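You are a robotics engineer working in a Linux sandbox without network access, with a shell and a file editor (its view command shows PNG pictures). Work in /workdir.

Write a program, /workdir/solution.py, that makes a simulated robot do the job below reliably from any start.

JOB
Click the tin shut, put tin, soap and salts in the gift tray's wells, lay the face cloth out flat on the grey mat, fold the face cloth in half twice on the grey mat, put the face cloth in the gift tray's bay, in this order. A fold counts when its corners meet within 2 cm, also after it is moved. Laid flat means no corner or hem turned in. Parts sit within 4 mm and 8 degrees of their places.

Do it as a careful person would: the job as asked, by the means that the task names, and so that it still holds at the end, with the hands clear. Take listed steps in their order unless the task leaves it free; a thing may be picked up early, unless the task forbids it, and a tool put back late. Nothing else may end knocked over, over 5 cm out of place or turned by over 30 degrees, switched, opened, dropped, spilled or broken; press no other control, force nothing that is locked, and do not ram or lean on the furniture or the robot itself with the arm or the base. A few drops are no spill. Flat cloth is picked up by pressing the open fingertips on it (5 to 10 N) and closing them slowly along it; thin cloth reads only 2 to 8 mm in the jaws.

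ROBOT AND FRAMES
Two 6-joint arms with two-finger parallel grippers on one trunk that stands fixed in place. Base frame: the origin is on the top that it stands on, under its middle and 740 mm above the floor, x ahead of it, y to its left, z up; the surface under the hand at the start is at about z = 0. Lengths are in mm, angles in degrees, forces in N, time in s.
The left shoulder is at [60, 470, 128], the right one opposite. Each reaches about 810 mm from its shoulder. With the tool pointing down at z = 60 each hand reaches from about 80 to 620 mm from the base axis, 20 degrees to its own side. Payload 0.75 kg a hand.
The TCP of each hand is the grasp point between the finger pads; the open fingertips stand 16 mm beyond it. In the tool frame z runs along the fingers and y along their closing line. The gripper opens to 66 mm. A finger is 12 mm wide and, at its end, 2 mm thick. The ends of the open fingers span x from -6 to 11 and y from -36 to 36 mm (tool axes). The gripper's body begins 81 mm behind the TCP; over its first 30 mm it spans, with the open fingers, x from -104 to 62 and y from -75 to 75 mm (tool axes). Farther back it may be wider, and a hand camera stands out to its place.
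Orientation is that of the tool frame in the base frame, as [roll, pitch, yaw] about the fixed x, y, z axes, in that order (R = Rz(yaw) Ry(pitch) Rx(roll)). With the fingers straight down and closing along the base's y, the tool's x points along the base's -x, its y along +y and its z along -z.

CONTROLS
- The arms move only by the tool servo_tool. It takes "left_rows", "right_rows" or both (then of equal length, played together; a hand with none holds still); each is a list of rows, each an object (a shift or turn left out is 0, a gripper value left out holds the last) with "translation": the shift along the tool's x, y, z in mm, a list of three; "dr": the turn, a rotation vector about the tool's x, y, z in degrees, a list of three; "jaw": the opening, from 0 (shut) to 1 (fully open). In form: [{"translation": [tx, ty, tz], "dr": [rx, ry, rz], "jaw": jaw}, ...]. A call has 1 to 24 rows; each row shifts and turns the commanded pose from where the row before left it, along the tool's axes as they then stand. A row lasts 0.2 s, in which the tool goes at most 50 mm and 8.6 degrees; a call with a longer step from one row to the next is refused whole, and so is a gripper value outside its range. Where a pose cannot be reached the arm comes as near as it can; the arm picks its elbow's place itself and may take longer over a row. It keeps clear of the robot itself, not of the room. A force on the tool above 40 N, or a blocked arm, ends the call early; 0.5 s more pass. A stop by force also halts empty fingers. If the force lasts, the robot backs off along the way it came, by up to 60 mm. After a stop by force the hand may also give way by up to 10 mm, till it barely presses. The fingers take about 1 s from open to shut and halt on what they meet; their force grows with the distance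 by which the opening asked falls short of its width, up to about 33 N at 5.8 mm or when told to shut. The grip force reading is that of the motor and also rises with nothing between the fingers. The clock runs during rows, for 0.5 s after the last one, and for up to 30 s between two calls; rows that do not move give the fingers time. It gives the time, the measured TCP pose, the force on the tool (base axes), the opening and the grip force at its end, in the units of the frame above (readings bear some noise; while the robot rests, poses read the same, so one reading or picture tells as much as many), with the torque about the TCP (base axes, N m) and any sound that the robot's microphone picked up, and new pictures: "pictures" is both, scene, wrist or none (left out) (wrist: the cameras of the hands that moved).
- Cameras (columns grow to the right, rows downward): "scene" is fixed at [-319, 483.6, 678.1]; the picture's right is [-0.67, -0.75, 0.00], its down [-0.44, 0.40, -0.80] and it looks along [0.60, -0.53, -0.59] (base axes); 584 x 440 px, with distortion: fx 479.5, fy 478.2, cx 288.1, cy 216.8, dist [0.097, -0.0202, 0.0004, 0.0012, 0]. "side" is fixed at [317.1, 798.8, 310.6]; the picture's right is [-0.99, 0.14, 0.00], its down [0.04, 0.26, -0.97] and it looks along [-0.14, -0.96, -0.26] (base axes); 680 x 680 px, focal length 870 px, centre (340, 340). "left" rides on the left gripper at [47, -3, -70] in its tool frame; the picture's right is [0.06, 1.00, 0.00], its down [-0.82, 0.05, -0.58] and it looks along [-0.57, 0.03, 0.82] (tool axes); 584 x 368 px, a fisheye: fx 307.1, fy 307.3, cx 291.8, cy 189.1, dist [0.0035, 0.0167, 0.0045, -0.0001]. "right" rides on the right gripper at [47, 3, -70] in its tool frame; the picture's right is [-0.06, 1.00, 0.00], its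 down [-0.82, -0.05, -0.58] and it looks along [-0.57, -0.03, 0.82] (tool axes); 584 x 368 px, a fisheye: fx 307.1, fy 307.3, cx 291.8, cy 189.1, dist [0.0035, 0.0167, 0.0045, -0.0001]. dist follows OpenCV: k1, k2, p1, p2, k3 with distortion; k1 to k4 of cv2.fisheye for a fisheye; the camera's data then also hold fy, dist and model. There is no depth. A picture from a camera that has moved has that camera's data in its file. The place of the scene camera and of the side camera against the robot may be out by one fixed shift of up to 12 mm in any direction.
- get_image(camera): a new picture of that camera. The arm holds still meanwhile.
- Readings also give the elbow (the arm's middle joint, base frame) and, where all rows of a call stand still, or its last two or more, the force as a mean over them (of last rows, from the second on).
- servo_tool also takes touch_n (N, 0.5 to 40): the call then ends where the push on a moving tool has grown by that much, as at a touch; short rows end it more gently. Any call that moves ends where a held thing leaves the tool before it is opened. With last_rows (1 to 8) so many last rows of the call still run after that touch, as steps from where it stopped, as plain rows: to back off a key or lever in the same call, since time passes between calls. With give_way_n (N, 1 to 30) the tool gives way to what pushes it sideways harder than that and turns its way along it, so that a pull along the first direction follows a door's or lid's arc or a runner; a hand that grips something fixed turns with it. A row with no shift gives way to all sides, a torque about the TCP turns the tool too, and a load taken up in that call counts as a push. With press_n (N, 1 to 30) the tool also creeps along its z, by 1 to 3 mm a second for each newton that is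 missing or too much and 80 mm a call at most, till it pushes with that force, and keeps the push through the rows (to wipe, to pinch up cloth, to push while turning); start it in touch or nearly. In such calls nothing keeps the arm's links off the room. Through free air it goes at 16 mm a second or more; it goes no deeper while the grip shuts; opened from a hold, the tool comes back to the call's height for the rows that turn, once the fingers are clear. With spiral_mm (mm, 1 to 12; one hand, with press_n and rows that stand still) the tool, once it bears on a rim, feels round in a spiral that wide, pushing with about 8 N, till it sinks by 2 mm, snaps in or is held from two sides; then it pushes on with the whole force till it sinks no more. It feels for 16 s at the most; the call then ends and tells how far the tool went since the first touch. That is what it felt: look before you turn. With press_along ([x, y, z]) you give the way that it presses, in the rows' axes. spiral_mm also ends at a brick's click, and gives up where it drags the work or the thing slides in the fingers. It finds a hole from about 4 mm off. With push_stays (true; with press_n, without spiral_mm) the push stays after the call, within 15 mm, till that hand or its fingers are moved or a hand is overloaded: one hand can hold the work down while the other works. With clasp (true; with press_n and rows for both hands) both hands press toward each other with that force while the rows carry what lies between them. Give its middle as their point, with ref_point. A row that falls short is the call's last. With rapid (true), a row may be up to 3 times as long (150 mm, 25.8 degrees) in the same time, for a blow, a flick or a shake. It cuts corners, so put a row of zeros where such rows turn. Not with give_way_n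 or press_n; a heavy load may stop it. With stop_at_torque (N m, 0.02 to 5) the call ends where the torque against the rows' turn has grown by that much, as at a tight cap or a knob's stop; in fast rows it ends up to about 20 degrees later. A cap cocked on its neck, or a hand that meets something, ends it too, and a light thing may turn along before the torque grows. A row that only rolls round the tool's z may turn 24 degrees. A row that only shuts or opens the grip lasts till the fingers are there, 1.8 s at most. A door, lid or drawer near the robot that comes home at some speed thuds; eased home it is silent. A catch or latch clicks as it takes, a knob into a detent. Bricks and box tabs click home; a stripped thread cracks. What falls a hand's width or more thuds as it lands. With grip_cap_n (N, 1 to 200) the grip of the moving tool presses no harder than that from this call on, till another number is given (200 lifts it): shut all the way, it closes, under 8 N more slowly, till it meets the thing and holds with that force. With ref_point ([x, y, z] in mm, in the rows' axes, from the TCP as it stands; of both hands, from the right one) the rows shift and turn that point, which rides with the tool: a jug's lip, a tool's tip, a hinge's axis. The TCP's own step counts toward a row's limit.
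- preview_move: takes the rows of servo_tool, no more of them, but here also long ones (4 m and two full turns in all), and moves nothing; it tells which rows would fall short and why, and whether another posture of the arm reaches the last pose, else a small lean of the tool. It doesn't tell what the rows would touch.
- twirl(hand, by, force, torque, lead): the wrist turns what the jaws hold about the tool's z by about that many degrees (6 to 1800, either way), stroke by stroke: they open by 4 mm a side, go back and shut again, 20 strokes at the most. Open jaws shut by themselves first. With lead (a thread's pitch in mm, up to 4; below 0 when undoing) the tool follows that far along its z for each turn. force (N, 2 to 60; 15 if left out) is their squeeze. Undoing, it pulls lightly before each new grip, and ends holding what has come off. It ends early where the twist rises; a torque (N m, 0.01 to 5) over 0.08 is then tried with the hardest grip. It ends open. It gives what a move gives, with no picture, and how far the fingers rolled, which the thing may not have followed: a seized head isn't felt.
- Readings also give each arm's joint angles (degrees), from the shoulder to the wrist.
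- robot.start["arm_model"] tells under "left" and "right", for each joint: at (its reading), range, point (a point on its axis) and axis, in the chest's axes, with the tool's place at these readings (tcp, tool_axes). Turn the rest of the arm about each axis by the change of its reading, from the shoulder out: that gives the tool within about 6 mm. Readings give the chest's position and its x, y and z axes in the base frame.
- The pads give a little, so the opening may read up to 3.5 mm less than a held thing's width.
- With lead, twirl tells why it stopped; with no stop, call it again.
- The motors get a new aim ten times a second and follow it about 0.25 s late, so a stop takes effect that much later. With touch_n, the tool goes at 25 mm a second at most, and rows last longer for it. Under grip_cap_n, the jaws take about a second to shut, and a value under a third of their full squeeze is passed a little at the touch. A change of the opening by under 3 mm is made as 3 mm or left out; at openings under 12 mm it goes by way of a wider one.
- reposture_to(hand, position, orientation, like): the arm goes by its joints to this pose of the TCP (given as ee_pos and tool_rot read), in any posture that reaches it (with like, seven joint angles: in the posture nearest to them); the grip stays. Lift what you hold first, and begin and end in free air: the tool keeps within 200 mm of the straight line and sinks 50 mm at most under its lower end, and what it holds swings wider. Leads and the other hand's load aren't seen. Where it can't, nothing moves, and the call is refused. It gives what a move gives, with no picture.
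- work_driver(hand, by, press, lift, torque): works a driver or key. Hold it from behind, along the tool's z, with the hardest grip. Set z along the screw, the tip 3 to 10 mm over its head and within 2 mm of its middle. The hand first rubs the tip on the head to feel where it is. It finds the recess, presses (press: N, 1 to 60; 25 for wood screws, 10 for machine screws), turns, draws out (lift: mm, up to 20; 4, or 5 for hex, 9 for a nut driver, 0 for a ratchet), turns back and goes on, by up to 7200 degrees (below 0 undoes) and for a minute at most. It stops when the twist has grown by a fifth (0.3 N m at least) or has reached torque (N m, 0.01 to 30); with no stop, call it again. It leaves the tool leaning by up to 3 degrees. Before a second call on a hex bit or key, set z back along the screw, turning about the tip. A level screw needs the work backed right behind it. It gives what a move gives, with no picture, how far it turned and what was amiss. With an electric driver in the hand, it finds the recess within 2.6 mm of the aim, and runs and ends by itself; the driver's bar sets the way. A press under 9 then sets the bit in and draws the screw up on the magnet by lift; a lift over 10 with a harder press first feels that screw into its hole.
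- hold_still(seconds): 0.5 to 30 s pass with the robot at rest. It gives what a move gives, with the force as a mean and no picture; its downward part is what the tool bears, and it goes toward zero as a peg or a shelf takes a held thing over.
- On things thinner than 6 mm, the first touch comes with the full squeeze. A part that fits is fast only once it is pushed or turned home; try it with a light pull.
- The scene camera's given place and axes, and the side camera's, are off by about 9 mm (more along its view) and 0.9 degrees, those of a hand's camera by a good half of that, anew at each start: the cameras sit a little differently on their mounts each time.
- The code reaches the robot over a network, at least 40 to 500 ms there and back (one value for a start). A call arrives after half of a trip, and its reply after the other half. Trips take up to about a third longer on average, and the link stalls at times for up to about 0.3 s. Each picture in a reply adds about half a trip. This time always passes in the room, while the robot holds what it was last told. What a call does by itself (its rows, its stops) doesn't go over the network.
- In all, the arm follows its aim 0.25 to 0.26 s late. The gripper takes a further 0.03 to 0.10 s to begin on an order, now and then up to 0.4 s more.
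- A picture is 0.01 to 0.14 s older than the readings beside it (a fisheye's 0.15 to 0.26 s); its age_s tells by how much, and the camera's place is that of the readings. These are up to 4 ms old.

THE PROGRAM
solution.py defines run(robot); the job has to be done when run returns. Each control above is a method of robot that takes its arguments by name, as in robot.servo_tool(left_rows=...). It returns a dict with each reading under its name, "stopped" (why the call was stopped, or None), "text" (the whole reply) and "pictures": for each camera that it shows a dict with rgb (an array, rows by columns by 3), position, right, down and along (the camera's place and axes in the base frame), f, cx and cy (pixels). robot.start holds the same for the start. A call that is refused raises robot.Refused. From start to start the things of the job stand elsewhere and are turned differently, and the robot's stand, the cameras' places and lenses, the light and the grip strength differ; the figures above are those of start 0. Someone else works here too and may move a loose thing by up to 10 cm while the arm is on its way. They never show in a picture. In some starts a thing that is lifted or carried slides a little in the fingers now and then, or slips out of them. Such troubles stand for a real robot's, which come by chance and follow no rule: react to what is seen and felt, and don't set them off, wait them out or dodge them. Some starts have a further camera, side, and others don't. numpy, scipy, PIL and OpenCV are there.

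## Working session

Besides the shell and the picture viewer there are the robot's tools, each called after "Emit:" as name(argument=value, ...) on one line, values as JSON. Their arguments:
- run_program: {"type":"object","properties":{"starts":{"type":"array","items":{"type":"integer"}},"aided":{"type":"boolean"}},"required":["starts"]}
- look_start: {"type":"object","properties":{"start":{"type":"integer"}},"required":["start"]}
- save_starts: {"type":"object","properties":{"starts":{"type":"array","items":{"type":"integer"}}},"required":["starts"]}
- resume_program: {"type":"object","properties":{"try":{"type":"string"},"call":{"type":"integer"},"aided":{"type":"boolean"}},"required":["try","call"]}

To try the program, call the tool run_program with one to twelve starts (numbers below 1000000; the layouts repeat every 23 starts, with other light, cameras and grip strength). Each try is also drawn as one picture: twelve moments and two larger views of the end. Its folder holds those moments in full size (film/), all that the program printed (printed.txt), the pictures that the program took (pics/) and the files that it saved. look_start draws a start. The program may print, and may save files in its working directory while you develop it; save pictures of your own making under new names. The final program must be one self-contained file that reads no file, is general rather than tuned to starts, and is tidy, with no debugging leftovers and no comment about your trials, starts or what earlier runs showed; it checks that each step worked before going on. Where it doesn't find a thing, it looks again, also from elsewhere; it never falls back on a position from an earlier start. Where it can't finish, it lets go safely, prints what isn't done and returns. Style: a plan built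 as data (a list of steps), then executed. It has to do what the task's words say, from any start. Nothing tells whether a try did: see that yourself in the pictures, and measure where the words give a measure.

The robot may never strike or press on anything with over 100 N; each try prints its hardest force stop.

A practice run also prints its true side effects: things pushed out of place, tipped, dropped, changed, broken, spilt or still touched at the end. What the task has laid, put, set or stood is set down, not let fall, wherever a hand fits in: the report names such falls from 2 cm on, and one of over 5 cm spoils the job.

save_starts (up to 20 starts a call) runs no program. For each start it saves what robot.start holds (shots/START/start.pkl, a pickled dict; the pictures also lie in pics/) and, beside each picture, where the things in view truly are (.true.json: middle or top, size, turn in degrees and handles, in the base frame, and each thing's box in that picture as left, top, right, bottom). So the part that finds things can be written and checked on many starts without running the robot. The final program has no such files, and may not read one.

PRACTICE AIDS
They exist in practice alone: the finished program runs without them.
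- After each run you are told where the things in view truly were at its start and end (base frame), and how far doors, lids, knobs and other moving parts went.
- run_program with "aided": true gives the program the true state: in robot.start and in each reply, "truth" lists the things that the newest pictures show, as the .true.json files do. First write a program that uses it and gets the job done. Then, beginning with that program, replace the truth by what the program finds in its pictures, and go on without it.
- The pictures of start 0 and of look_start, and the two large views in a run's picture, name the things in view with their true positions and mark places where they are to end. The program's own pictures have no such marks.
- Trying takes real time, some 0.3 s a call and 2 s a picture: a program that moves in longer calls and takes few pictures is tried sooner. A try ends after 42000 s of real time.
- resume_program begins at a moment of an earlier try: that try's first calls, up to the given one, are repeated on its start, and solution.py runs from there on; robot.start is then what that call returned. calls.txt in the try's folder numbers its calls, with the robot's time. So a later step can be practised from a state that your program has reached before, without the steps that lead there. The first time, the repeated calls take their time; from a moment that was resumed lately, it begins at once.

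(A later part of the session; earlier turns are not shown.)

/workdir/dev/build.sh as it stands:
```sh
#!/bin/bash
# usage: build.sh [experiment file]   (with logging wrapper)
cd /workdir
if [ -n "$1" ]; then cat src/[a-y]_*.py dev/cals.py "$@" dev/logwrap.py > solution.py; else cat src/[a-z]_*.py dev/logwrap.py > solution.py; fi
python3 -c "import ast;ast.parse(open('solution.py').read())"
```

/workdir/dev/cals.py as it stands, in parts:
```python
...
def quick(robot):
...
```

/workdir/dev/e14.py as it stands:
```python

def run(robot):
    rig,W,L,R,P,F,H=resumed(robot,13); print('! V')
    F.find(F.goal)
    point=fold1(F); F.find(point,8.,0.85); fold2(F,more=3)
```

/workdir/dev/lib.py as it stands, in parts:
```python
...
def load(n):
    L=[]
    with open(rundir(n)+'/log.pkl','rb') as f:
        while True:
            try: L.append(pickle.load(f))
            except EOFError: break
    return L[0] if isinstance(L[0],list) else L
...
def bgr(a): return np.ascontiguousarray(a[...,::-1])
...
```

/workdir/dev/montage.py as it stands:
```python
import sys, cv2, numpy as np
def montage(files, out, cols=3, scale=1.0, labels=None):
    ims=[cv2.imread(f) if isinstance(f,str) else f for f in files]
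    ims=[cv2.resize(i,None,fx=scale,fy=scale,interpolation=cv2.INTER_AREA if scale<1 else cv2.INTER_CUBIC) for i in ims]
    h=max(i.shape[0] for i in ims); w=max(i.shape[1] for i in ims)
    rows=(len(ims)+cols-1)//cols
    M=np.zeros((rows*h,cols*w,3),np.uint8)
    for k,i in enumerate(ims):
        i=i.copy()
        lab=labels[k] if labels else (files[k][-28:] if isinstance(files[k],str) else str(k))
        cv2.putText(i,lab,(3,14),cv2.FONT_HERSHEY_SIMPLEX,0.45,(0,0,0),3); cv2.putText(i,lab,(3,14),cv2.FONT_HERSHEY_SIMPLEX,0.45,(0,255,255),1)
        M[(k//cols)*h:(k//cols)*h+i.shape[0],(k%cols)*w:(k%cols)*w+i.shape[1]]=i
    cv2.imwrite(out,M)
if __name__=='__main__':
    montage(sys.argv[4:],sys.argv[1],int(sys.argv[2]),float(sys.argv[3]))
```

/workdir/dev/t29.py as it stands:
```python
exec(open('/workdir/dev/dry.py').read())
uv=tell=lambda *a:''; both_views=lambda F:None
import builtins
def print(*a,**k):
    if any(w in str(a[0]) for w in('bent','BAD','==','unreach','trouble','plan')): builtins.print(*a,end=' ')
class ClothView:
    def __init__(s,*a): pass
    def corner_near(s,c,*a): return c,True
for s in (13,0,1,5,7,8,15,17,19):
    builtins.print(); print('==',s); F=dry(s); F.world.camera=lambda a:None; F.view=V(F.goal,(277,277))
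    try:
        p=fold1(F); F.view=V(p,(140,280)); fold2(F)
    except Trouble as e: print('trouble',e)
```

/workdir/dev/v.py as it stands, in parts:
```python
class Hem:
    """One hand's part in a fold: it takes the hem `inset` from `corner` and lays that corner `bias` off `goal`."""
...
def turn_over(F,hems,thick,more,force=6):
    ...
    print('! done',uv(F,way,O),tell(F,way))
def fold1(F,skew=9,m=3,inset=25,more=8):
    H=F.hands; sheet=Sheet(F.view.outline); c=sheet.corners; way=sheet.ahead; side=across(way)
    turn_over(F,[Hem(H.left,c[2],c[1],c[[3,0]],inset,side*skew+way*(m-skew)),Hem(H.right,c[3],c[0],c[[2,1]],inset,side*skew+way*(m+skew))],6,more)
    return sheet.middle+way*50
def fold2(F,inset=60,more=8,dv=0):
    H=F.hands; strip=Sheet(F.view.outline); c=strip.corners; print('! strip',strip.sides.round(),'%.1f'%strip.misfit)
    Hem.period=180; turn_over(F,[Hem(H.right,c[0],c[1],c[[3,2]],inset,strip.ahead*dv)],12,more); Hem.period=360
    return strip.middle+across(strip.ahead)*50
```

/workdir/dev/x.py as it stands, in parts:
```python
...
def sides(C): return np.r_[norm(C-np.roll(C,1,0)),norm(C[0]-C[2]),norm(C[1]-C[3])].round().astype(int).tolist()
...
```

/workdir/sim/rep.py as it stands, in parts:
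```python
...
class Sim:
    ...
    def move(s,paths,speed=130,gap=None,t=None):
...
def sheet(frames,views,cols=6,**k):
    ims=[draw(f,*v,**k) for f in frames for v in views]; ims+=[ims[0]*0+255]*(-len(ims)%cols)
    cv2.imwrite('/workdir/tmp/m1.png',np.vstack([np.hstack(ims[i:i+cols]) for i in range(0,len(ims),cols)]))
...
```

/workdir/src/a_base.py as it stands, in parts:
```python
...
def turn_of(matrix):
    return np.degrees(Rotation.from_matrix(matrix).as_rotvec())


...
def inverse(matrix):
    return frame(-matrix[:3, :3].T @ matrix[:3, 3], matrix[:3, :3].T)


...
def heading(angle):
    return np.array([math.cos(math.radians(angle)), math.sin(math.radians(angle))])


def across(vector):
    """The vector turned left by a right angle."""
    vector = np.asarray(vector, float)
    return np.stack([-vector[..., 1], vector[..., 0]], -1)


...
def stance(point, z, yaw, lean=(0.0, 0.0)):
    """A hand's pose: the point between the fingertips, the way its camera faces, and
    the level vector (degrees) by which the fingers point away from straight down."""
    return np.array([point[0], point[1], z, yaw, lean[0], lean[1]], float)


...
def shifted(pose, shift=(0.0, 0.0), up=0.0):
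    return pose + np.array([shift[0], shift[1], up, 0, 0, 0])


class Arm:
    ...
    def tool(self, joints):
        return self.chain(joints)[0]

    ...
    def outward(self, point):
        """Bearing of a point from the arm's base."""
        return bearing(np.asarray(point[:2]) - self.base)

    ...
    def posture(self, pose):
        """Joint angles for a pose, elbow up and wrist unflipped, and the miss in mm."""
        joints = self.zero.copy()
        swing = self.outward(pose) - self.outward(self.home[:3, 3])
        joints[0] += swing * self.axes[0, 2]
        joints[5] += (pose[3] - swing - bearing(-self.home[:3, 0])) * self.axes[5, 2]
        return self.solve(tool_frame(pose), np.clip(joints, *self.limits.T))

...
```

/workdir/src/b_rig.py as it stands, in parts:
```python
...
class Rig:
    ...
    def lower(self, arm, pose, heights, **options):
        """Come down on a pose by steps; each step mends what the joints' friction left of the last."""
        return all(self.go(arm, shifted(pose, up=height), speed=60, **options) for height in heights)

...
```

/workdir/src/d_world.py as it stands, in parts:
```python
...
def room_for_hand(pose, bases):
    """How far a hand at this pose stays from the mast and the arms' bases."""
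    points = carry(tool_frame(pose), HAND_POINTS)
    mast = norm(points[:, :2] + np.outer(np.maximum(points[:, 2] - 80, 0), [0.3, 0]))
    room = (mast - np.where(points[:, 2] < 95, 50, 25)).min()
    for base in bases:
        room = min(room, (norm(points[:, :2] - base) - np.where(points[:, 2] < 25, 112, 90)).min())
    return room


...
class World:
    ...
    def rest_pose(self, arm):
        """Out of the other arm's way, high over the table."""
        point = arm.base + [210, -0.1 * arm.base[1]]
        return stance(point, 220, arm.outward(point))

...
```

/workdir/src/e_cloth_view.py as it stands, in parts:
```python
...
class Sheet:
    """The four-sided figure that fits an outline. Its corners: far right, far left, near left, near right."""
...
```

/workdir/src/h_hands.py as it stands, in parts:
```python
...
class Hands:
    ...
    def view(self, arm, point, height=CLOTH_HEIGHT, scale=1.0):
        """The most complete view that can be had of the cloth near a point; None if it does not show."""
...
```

View /workdir/tmp/m1.png

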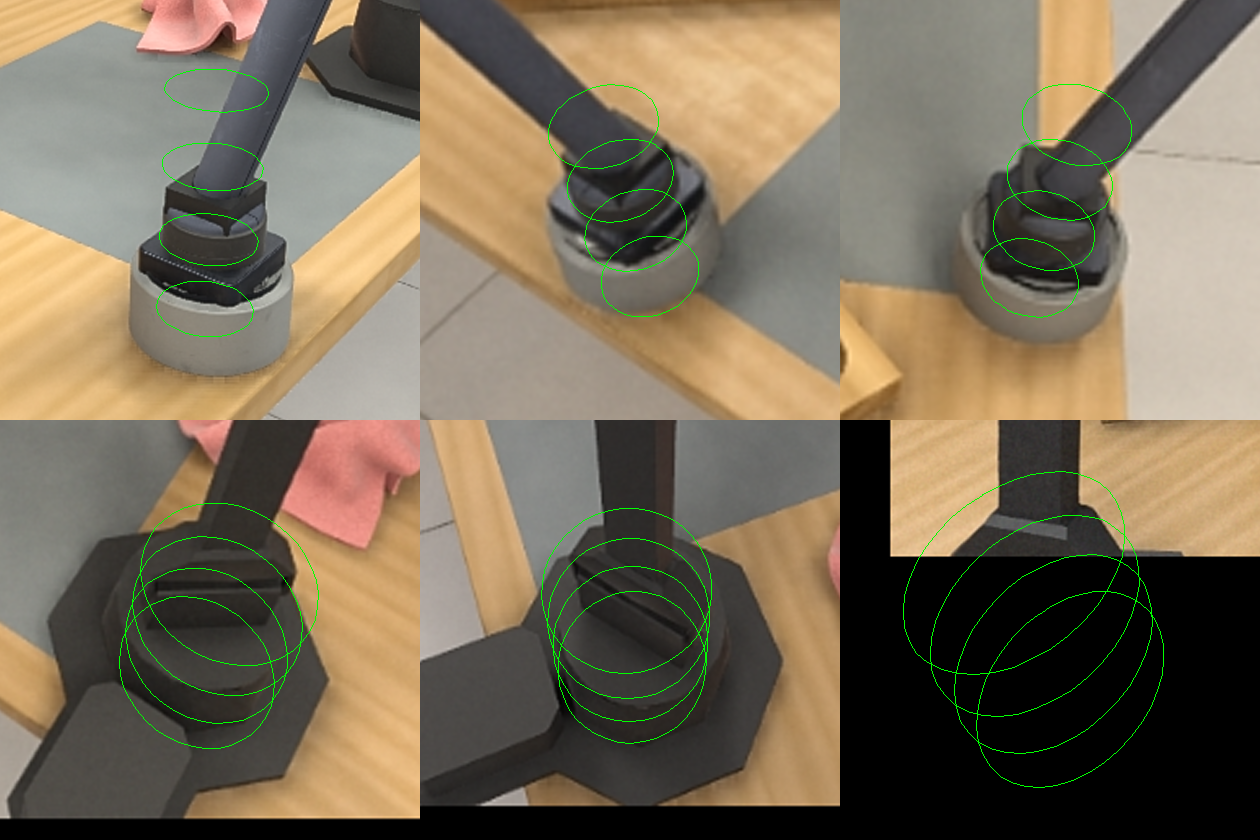

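```bash
cd /workdir && python3 - <<'E'
p='src/d_world.py'; s=open(p).read()
s=s.replace("room = (mast - np.where(points[:, 2] < 95, 50, 25)).min()","room = (mast - np.interp(points[:, 2], [60, 75, 95, 110], [50, 35, 35, 24])).min()")
s=s.replace("np.where(points[:, 2] < 25, 112, 90)","np.where(points[:, 2] < 25, 112, 78)")
open(p,'w').write(s)
p='dev/v.py'; s=open(p).read()
a=s.index('def fold1')
s=s[:a]+'''def fold1(F,skew=9,m=3,inset=25,more=8):
    H=F.hands; sheet=Sheet(F.view.outline); c=sheet.corners; way=-sheet.ahead; side=across(sheet.ahead)
    turn_over(F,[Hem(H.left,c[1],c[2],c[[0,3]],inset,side*skew+way*(m-skew)),Hem(H.right,c[0],c[3],c[[1,2]],inset,side*skew+way*(m+skew))],6,more)
    return sheet.middle+way*50
def fold2(F,inset=54,more=8,dv=0):
    H=F.hands; strip=Sheet(F.view.outline); c=strip.corners; print('! strip',strip.sides.round(),'%.1f'%strip.misfit)
    turn_over(F,[Hem(H.right,c[3],c[2],c[[0,1]],inset,strip.ahead*dv)],12,more)
    return strip.middle+across(strip.ahead)*50
'''
open(p,'w').write(s)
E
python3 dev/t29.py dev/u.py dev/v.py; dev/build.sh dev/rs.py dev/tell.py dev/u.py dev/v.py dev/e14.py
```

```text
== 13 ! plan [(20, 4), (8, 12)] 73.0 ! plan [(0, 12)]  
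== 0 ! plan [(20, 4), (8, 12)] 73.0 ! plan [(0, 12)]  
== 1 ! plan [(8, 8), (8, 12)] 45.0 ! plan [(0, 12)]  
== 5 ! plan [(8, 12), (8, 12)] 45.0 ! plan [(0, 12)]  
== 7 ! plan [(20, 4), (8, 12)] 73.0 ! plan [(0, 12)]  
== 8 ! plan [(20, 4), (8, 12)] 73.0 ! plan [(0, 12)]  
== 15 ! plan [(8, 8), (8, 12)] 45.0 ! plan [(0, 12)]  
== 17 ! plan [(20, 4), (8, 12)] 73.0 ! plan [(0, 12)]  
== 19 trouble reach 
```

Emit:
resume_program(try="015_start13", call=39, aided=true)

```text
start 13: the program crashed; ended at 163 s after 29 calls; force stops 0; side effects: none; picture: runs/025_start13/film.png
truly, at the start (base frame, mm): scrub tin middle [195.0, 181.0, 23.0], turned 40.0 degrees; soap bar middle [330.0, 170.0, 20.0], turned 32.0 degrees; bath salt tube middle [271.0, 246.0, 37.0], turned 40.0 degrees; tin lid middle [258.0, 107.0, 12.0], turned 40.0 degrees; face cloth middle [306.0, -482.0, 23.0], its own corners [[293.0, -555.0, 7.0], [358.0, -481.0, 3.0], [296.0, -343.0, 3.0], [228.0, -554.0, 4.0]], 32% lying open; grey mat top [185.0, -210.0, 0.0], turned 90.0 degrees; gift tray's bay top [267.0, 171.0, 6.0], turned 40.0 degrees; gift tray middle [241.0, 203.0, 12.0], turned 40.0 degrees
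truly, at the end (base frame, mm): scrub tin middle [195.0, 181.0, 23.0], turned 40.0 degrees; soap bar middle [330.0, 170.0, 20.0], turned 32.0 degrees; bath salt tube middle [271.0, 246.0, 37.0], turned 40.0 degrees; tin lid middle [258.0, 107.0, 12.0], turned 40.0 degrees; face cloth middle [162.0, -190.0, 7.0], its own corners [[105.0, -332.0, 3.0], [72.0, -314.0, 5.0], [107.0, -46.0, 18.0], [106.0, -54.0, 4.0]], 53% lying open; grey mat top [185.0, -210.0, 0.0], turned 90.0 degrees; gift tray's bay top [267.0, 171.0, 6.0], turned 40.0 degrees; gift tray middle [241.0, 203.0, 12.0], turned 40.0 degrees
wall 149 s | ! V / ! plan [(20, 4), (8, 12)] 72.0 / ! hover True [ 1.6 -0.2] / ! hover True [-0.6  0. ] / ! took [4.2, 4.2] [array([ 0., -7.,  4.]), array([-2.,  1.,  5.])] -27,-139,3 -265,-129,8 -256,129,5 -17,140,4 / ! goal True [-0.5  0. ] / ! goal True [-0.5  1.6] / ! apex -26,-139,3 -161,-128,100 -155,134,84 -16,140,4 / ! down [4.2, 4.2] [array([ 2., -1.,  6.]), array([ 2., -1., -1.])] -22,-141,3 -51,-122,22 -61,135,21 -16,137,5 / ! open -23,-141,3 -41,-103,56 -42,131,52 -16,137,4 / ! done -23,-141,3 11,-124,5 -17,145,18 -16,137,4 <0.53 [ 38 271  16 278]> / ! strip [288. 138. 278. 150.] 8.1 / ! plan [(-20, 12)] / ! hover False [ 0.3 -0. ] / ! took [60.5] [array([-0.,  0., 26.])] -284,33,3 -270,-2,5 0,0,18 -8,0,4
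Traceback (most recent call last):
  File "solution.py", line 2066, in run
    return _run(log)
  File "solution.py", line 2033, in run
    point=fold1(F); F.find(point,8.,0.85); fold2(F,more=3)
                                           ~~~~~^^^^^^^^^^
  File "solution.py", line 2027, in fold2
    turn_over(F,[Hem(H.right,c[3],c[2],c[[0,1]],inset,strip.ahead*dv)],12,more)
    ~~~~~~~~~^^^^^^^^^^^^^^^^^^^^^^^^^^^^^^^^^^^^^^^^^^^^^^^^^^^^^^^^^^^^^^^^^^
  File "solution.py", line 2011, in turn_over
    if not H.holds(arms): H.rise(arms,jaw=60); raise Trouble('no grip')
                                               ^^^^^^^^^^^^^^^^^^^^^^^^
<run_path>.Trouble: no grip
```

```bash
cd /workdir && python3 dev/tags.py 25 13 side took,apex,down,done,took:1,apex:1,down:1,done:1 4 0.85 190; cp tmp/m1.png tmp/m2.png; python3 dev/tags.py 25 13 left,right hover,apex,down 3 0.85 190
```

```text
8
6
```

View /workdir/tmp/m2.png

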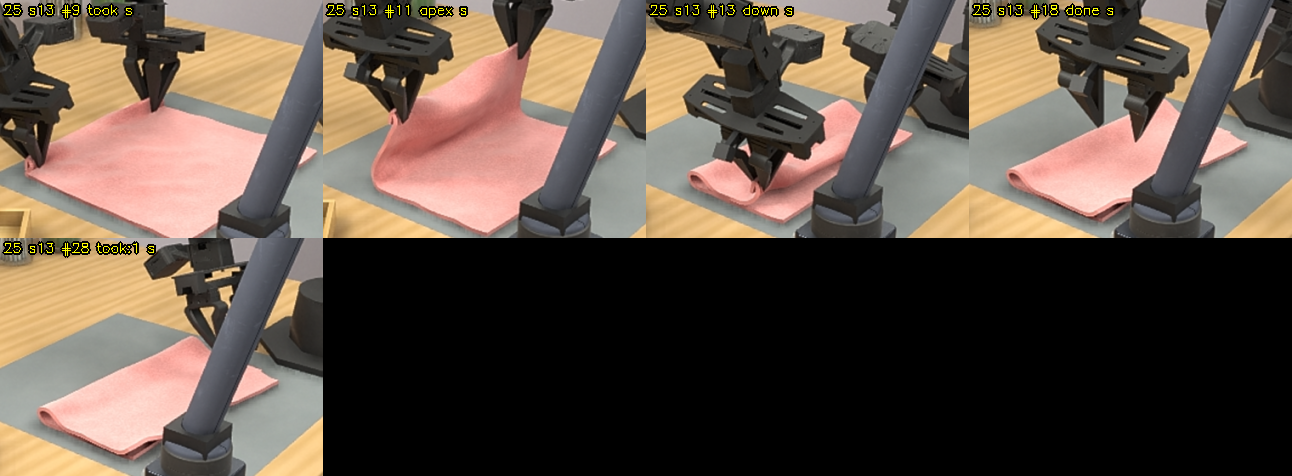

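```bash
cd /workdir && grep "^#2[0-8]" runs/025_start13/trace.txt | cut -c1-420; python3 - <<'E'
exec(open('/workdir/dev/lib.py').read())
L=load(25); ims=[];labs=[]
for i,c in enumerate(L):
    for k in ('left','right'):
        if i>4 and k in (c['out'].get('pictures') or {}): ims.append(bgr(c['out']['pictures'][k]['rgb'])); labs.append('#%d %s'%(i,k))
montage(ims,'/workdir/tmp/m1.png',3,0.72,labs); print(labs)
E
```

```text
#20 t146.4 w125 R [ 187.5 -177.4  319.5] F[-1. -5. -5.] g65.9/0 ['right'] 
#21 t149.0 w129 R [ 187.5 -177.2  319.8] F[-1. -3. -4.] g0.0/21 ['right'] 
#22 t154.7 w137 R [ 152.3 -276.4  177.8] F[2. 3. 2.] g60.5/0  
#23 t157.5 w140 R [ 137.5 -318.7   68.7] F[ 1. -0.  4.] g60.5/0  
#24 t158.9 w143 R [ 137.  -319.    53.3] F[1. 1. 4.] g60.5/0 ['right'] 
#25 t160.0 w145 R [ 136.4 -318.8   37.5] F[2. 0. 4.] g60.5/0  right hand out of reach, approached as far as the arm can: row 2 (row 2: the arm would meet the robot's body; short by 4.0 mm and 0.0 degrees)
#26 t160.8 w146 R [ 136.4 -318.7   37.1] F[ 1. -0.  3.] g60.5/0  right hand out of reach, approached as far as the arm can: row 1 (row 1: the arm would meet the robot's body; short by 12.0 mm and 0.0 degrees)
#27 t161.6 w147 R [ 136.2 -318.8   35.8] F[ 1. -0.  4.] g60.5/0  right hand out of reach, approached as far as the arm can: row 1 (row 1: the arm would meet the robot's body; short by 0.0 mm and 0.0 degrees)
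#28 get_image side
['#5 left', '#5 right', '#10 left', '#10 right', '#12 left', '#12 right', '#20 right', '#21 right', '#24 right']
```

View /workdir/tmp/m1.png

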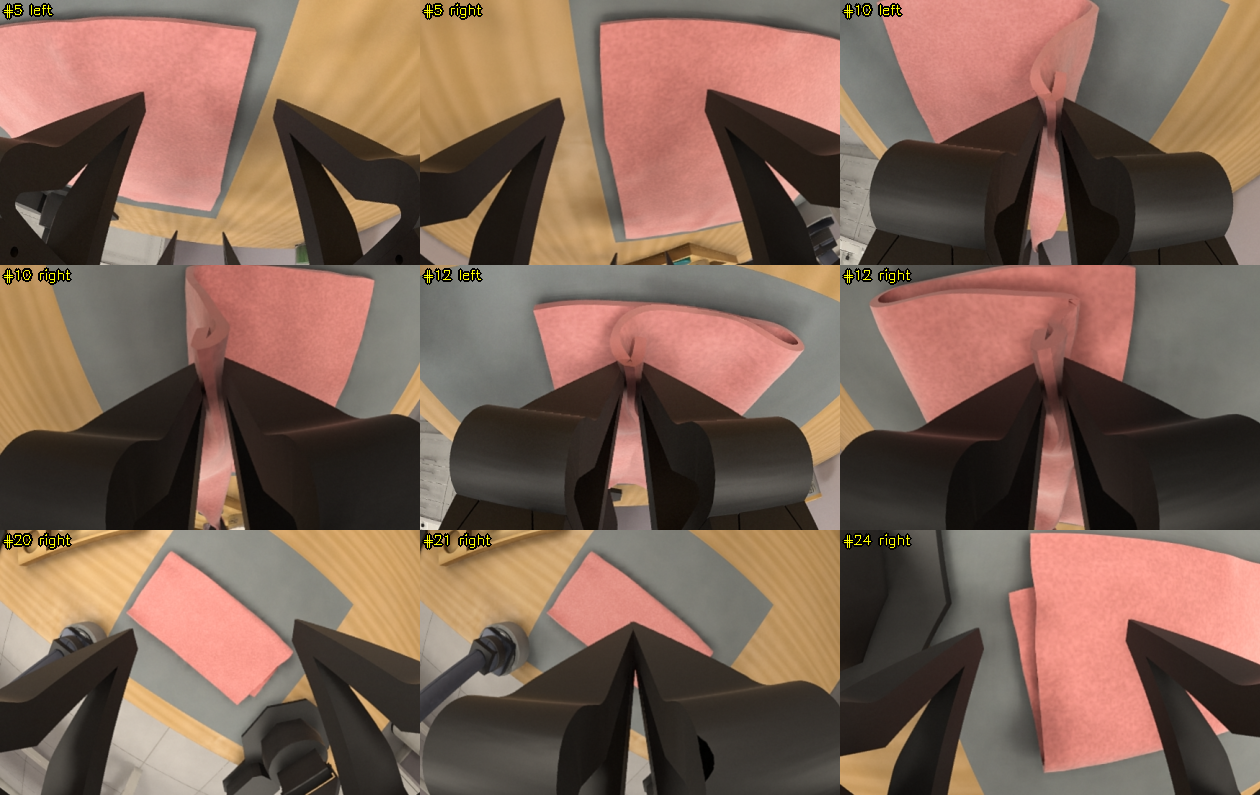

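```bash
cd /workdir
cat > dev/e15.py <<'E'

def preview(rig,arm,poses):
    rows=[]; now=arm.read
    for p in poses:
        j=arm.posture(p)[0]-arm.offsets; t=arm.tool(j); st=inverse(now)@t; now=t
        rows.append(dict(translation=st[:3,3].tolist(),dr=turn_of(st[:3,:3]).tolist()))
    return rig.robot.preview_move(**{arm.side+'_rows':rows})
def run(robot):
    s,rig,W,L,R=quick(robot); rig.move({arm:[W.rest_pose(arm)] for arm in W.arms},speed=220,jaw=60)
    first=True
    def ok(arm,p):
        nonlocal first
        o=preview(rig,arm,[shifted(p,heading(arm.outward(p))*40,120),shifted(p,up=40),p]); t=o['text']
        if first and 'body' in t: print('! ',list(o),t[:600]); first=False
        return 'B' if 'body' in t else 'x' if 'short' in t and 'no row' not in t.lower() else '.'
    print('! ',preview(rig,R,[stance((250,-250),60,0)])['text'][:400])
    for yaw,tilt in((0,0),(0,-12),(0,12),(180,0)):
        print('! R',yaw,tilt,' '.join('%d:'%y+''.join(ok(R,stance((x,y),8,yaw,(tilt,5))) for x in range(110,211,20)) for y in(-285,-300,-315,-330)))
    for yaw in(-45,135):
        print('! L',yaw,' '.join('%d:'%y+''.join(ok(L,stance((x,y),2,yaw)) for x in range(70,151,20)) for y in(-90,-55,-20,15)))
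    print('! L1',' '.join('%d:'%y+''.join(ok(L,stance((x,y),15,-90,(0,-12))) for x in range(90,171,20)) for y in(-75,-40,-5,30)))
    print('! R1',' '.join('%d:'%y+''.join(ok(R,stance((x,y),15,90,(5,8))) for x in range(90,171,20)) for y in(-270,-285,-300,-315)))
ECHO=2500
E
dev/build.sh dev/e15.py
```

```text
(no output)
```

Emit:
run_program(starts=[13], aided=true)

```text
start 13: the program ran to its end; ended at 20 s after 178 calls; force stops 0; side effects: none; picture: runs/026_start13/film.png
truly, at the start (base frame, mm): scrub tin middle [195.0, 181.0, 23.0], turned 40.0 degrees; soap bar middle [330.0, 170.0, 20.0], turned 32.0 degrees; bath salt tube middle [271.0, 246.0, 37.0], turned 40.0 degrees; tin lid middle [258.0, 107.0, 12.0], turned 40.0 degrees; face cloth middle [306.0, -482.0, 23.0], its own corners [[293.0, -555.0, 7.0], [358.0, -481.0, 3.0], [296.0, -343.0, 3.0], [228.0, -554.0, 4.0]], 32% lying open; grey mat top [185.0, -210.0, 0.0], turned 90.0 degrees; gift tray's bay top [267.0, 171.0, 6.0], turned 40.0 degrees; gift tray middle [241.0, 203.0, 12.0], turned 40.0 degrees
truly, at the end (base frame, mm): scrub tin middle [195.0, 181.0, 23.0], turned 40.0 degrees; soap bar middle [330.0, 170.0, 20.0], turned 32.0 degrees; bath salt tube middle [271.0, 246.0, 37.0], turned 40.0 degrees; tin lid middle [258.0, 107.0, 12.0], turned 40.0 degrees; face cloth middle [306.0, -482.0, 23.0], its own corners [[293.0, -555.0, 7.0], [358.0, -481.0, 3.0], [296.0, -343.0, 3.0], [228.0, -554.0, 4.0]], 32% lying open; grey mat top [185.0, -210.0, 0.0], turned 90.0 degrees; gift tray's bay top [267.0, 171.0, 6.0], turned 40.0 degrees; gift tray middle [241.0, 203.0, 12.0], turned 40.0 degrees; cotton bud pot middle [675.0, -480.0, 48.0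], turned -75.0 degrees
wall 44 s | !  every row is in reach / !  ['stopped', 'text', 'right hand would fall short', 'truth', 'pictures'] right hand would fall short: row 3 (row 3: the arm would meet the robot's body; short by 38.0 mm and 0.0 degrees; no clear posture reaches the last pose from here; it does with the tool turned by [-15.0, 0.0, -1.0] degrees about the base axes) / ! R 0 0 -285:...... -300:...... -315:BB.... -330:BBB... / ! R 0 -12 -285:...... -300:...... -315:BB.... -330:BBB... / ! R 0 12 -285:...... -300:B..... -315:BBB... -330:BBBB.. / ! R 180 0 -285:...... -300:...... -315:BBB... -330:BBBB.. / ! L -45 -90:..... -55:..... -20:B.... 15:BB... / ! L 135 -90:..... -55:BB... -20:BB... 15:BB... / ! L1 -75:..... -40:B.... -5:B.... 30:..... / ! R1 -270:..... -285:..... -300:..... -315:.....
```

```bash
cd /workdir && ls && wc -l src/*.py dev/*.py
```

```text
dev
pics
runs
shots
sim
solution.py
src
start0
tmp
   281 src/a_base.py
    86 src/b_rig.py
   230 src/c_edges.py
   249 src/d_world.py
   162 src/e_cloth_view.py
   142 src/f_parts_view.py
   362 src/g_packer.py
   122 src/h_hands.py
   167 src/i_folder.py
    21 dev/cals.py
    25 dev/dry.py
    22 dev/e1.py
    24 dev/e10.py
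    51 dev/e11.py
    78 dev/e12.py
    18 dev/e13.py
     5 dev/e14.py
    23 dev/e15.py
    23 dev/e2.py
    22 dev/e3.py
    26 dev/e4.py
    59 dev/e5.py
    22 dev/e6.py
    32 dev/e7.py
    63 dev/e8.py
    11 dev/e9.py
    45 dev/geo.py
    19 dev/kin.py
    31 dev/lib.py
    38 dev/logwrap.py
    30 dev/matfit.py
    31 dev/mkcal.py
    16 dev/mkrs.py
    15 dev/montage.py
    12 dev/pics.py
     9 dev/rs.py
    15 dev/seq.py
    18 dev/stage.py
    12 dev/t1.py
     9 dev/t10.py
    17 dev/t11.py
    11 dev/t12.py
    25 dev/t13.py
    19 dev/t14.py
    17 dev/t15.py
    22 dev/t16.py
    14 dev/t17.py
    21 dev/t18.py
    12 dev/t19.py
    25 dev/t2.py
    28 dev/t20.py
    20 dev/t21.py
    13 dev/t22.py
     7 dev/t23.py
    22 dev/t24.py
    17 dev/t25.py
    17 dev/t26.py
    14 dev/t27.py
    14 dev/t28.py
    13 dev/t29.py
    26 dev/t3.py
    18 dev/t4.py
    48 dev/t5.py
    19 dev/t6.py
     6 dev/t7.py
     8 dev/t8.py
    13 dev/t9.py
    22 dev/tags.py
    16 dev/tell.py
    54 dev/trayfit.py
   115 dev/u.py
    66 dev/v.py
   103 dev/x.py
    54 dev/xlib.py
   115 dev/y.py
  3657 total
```

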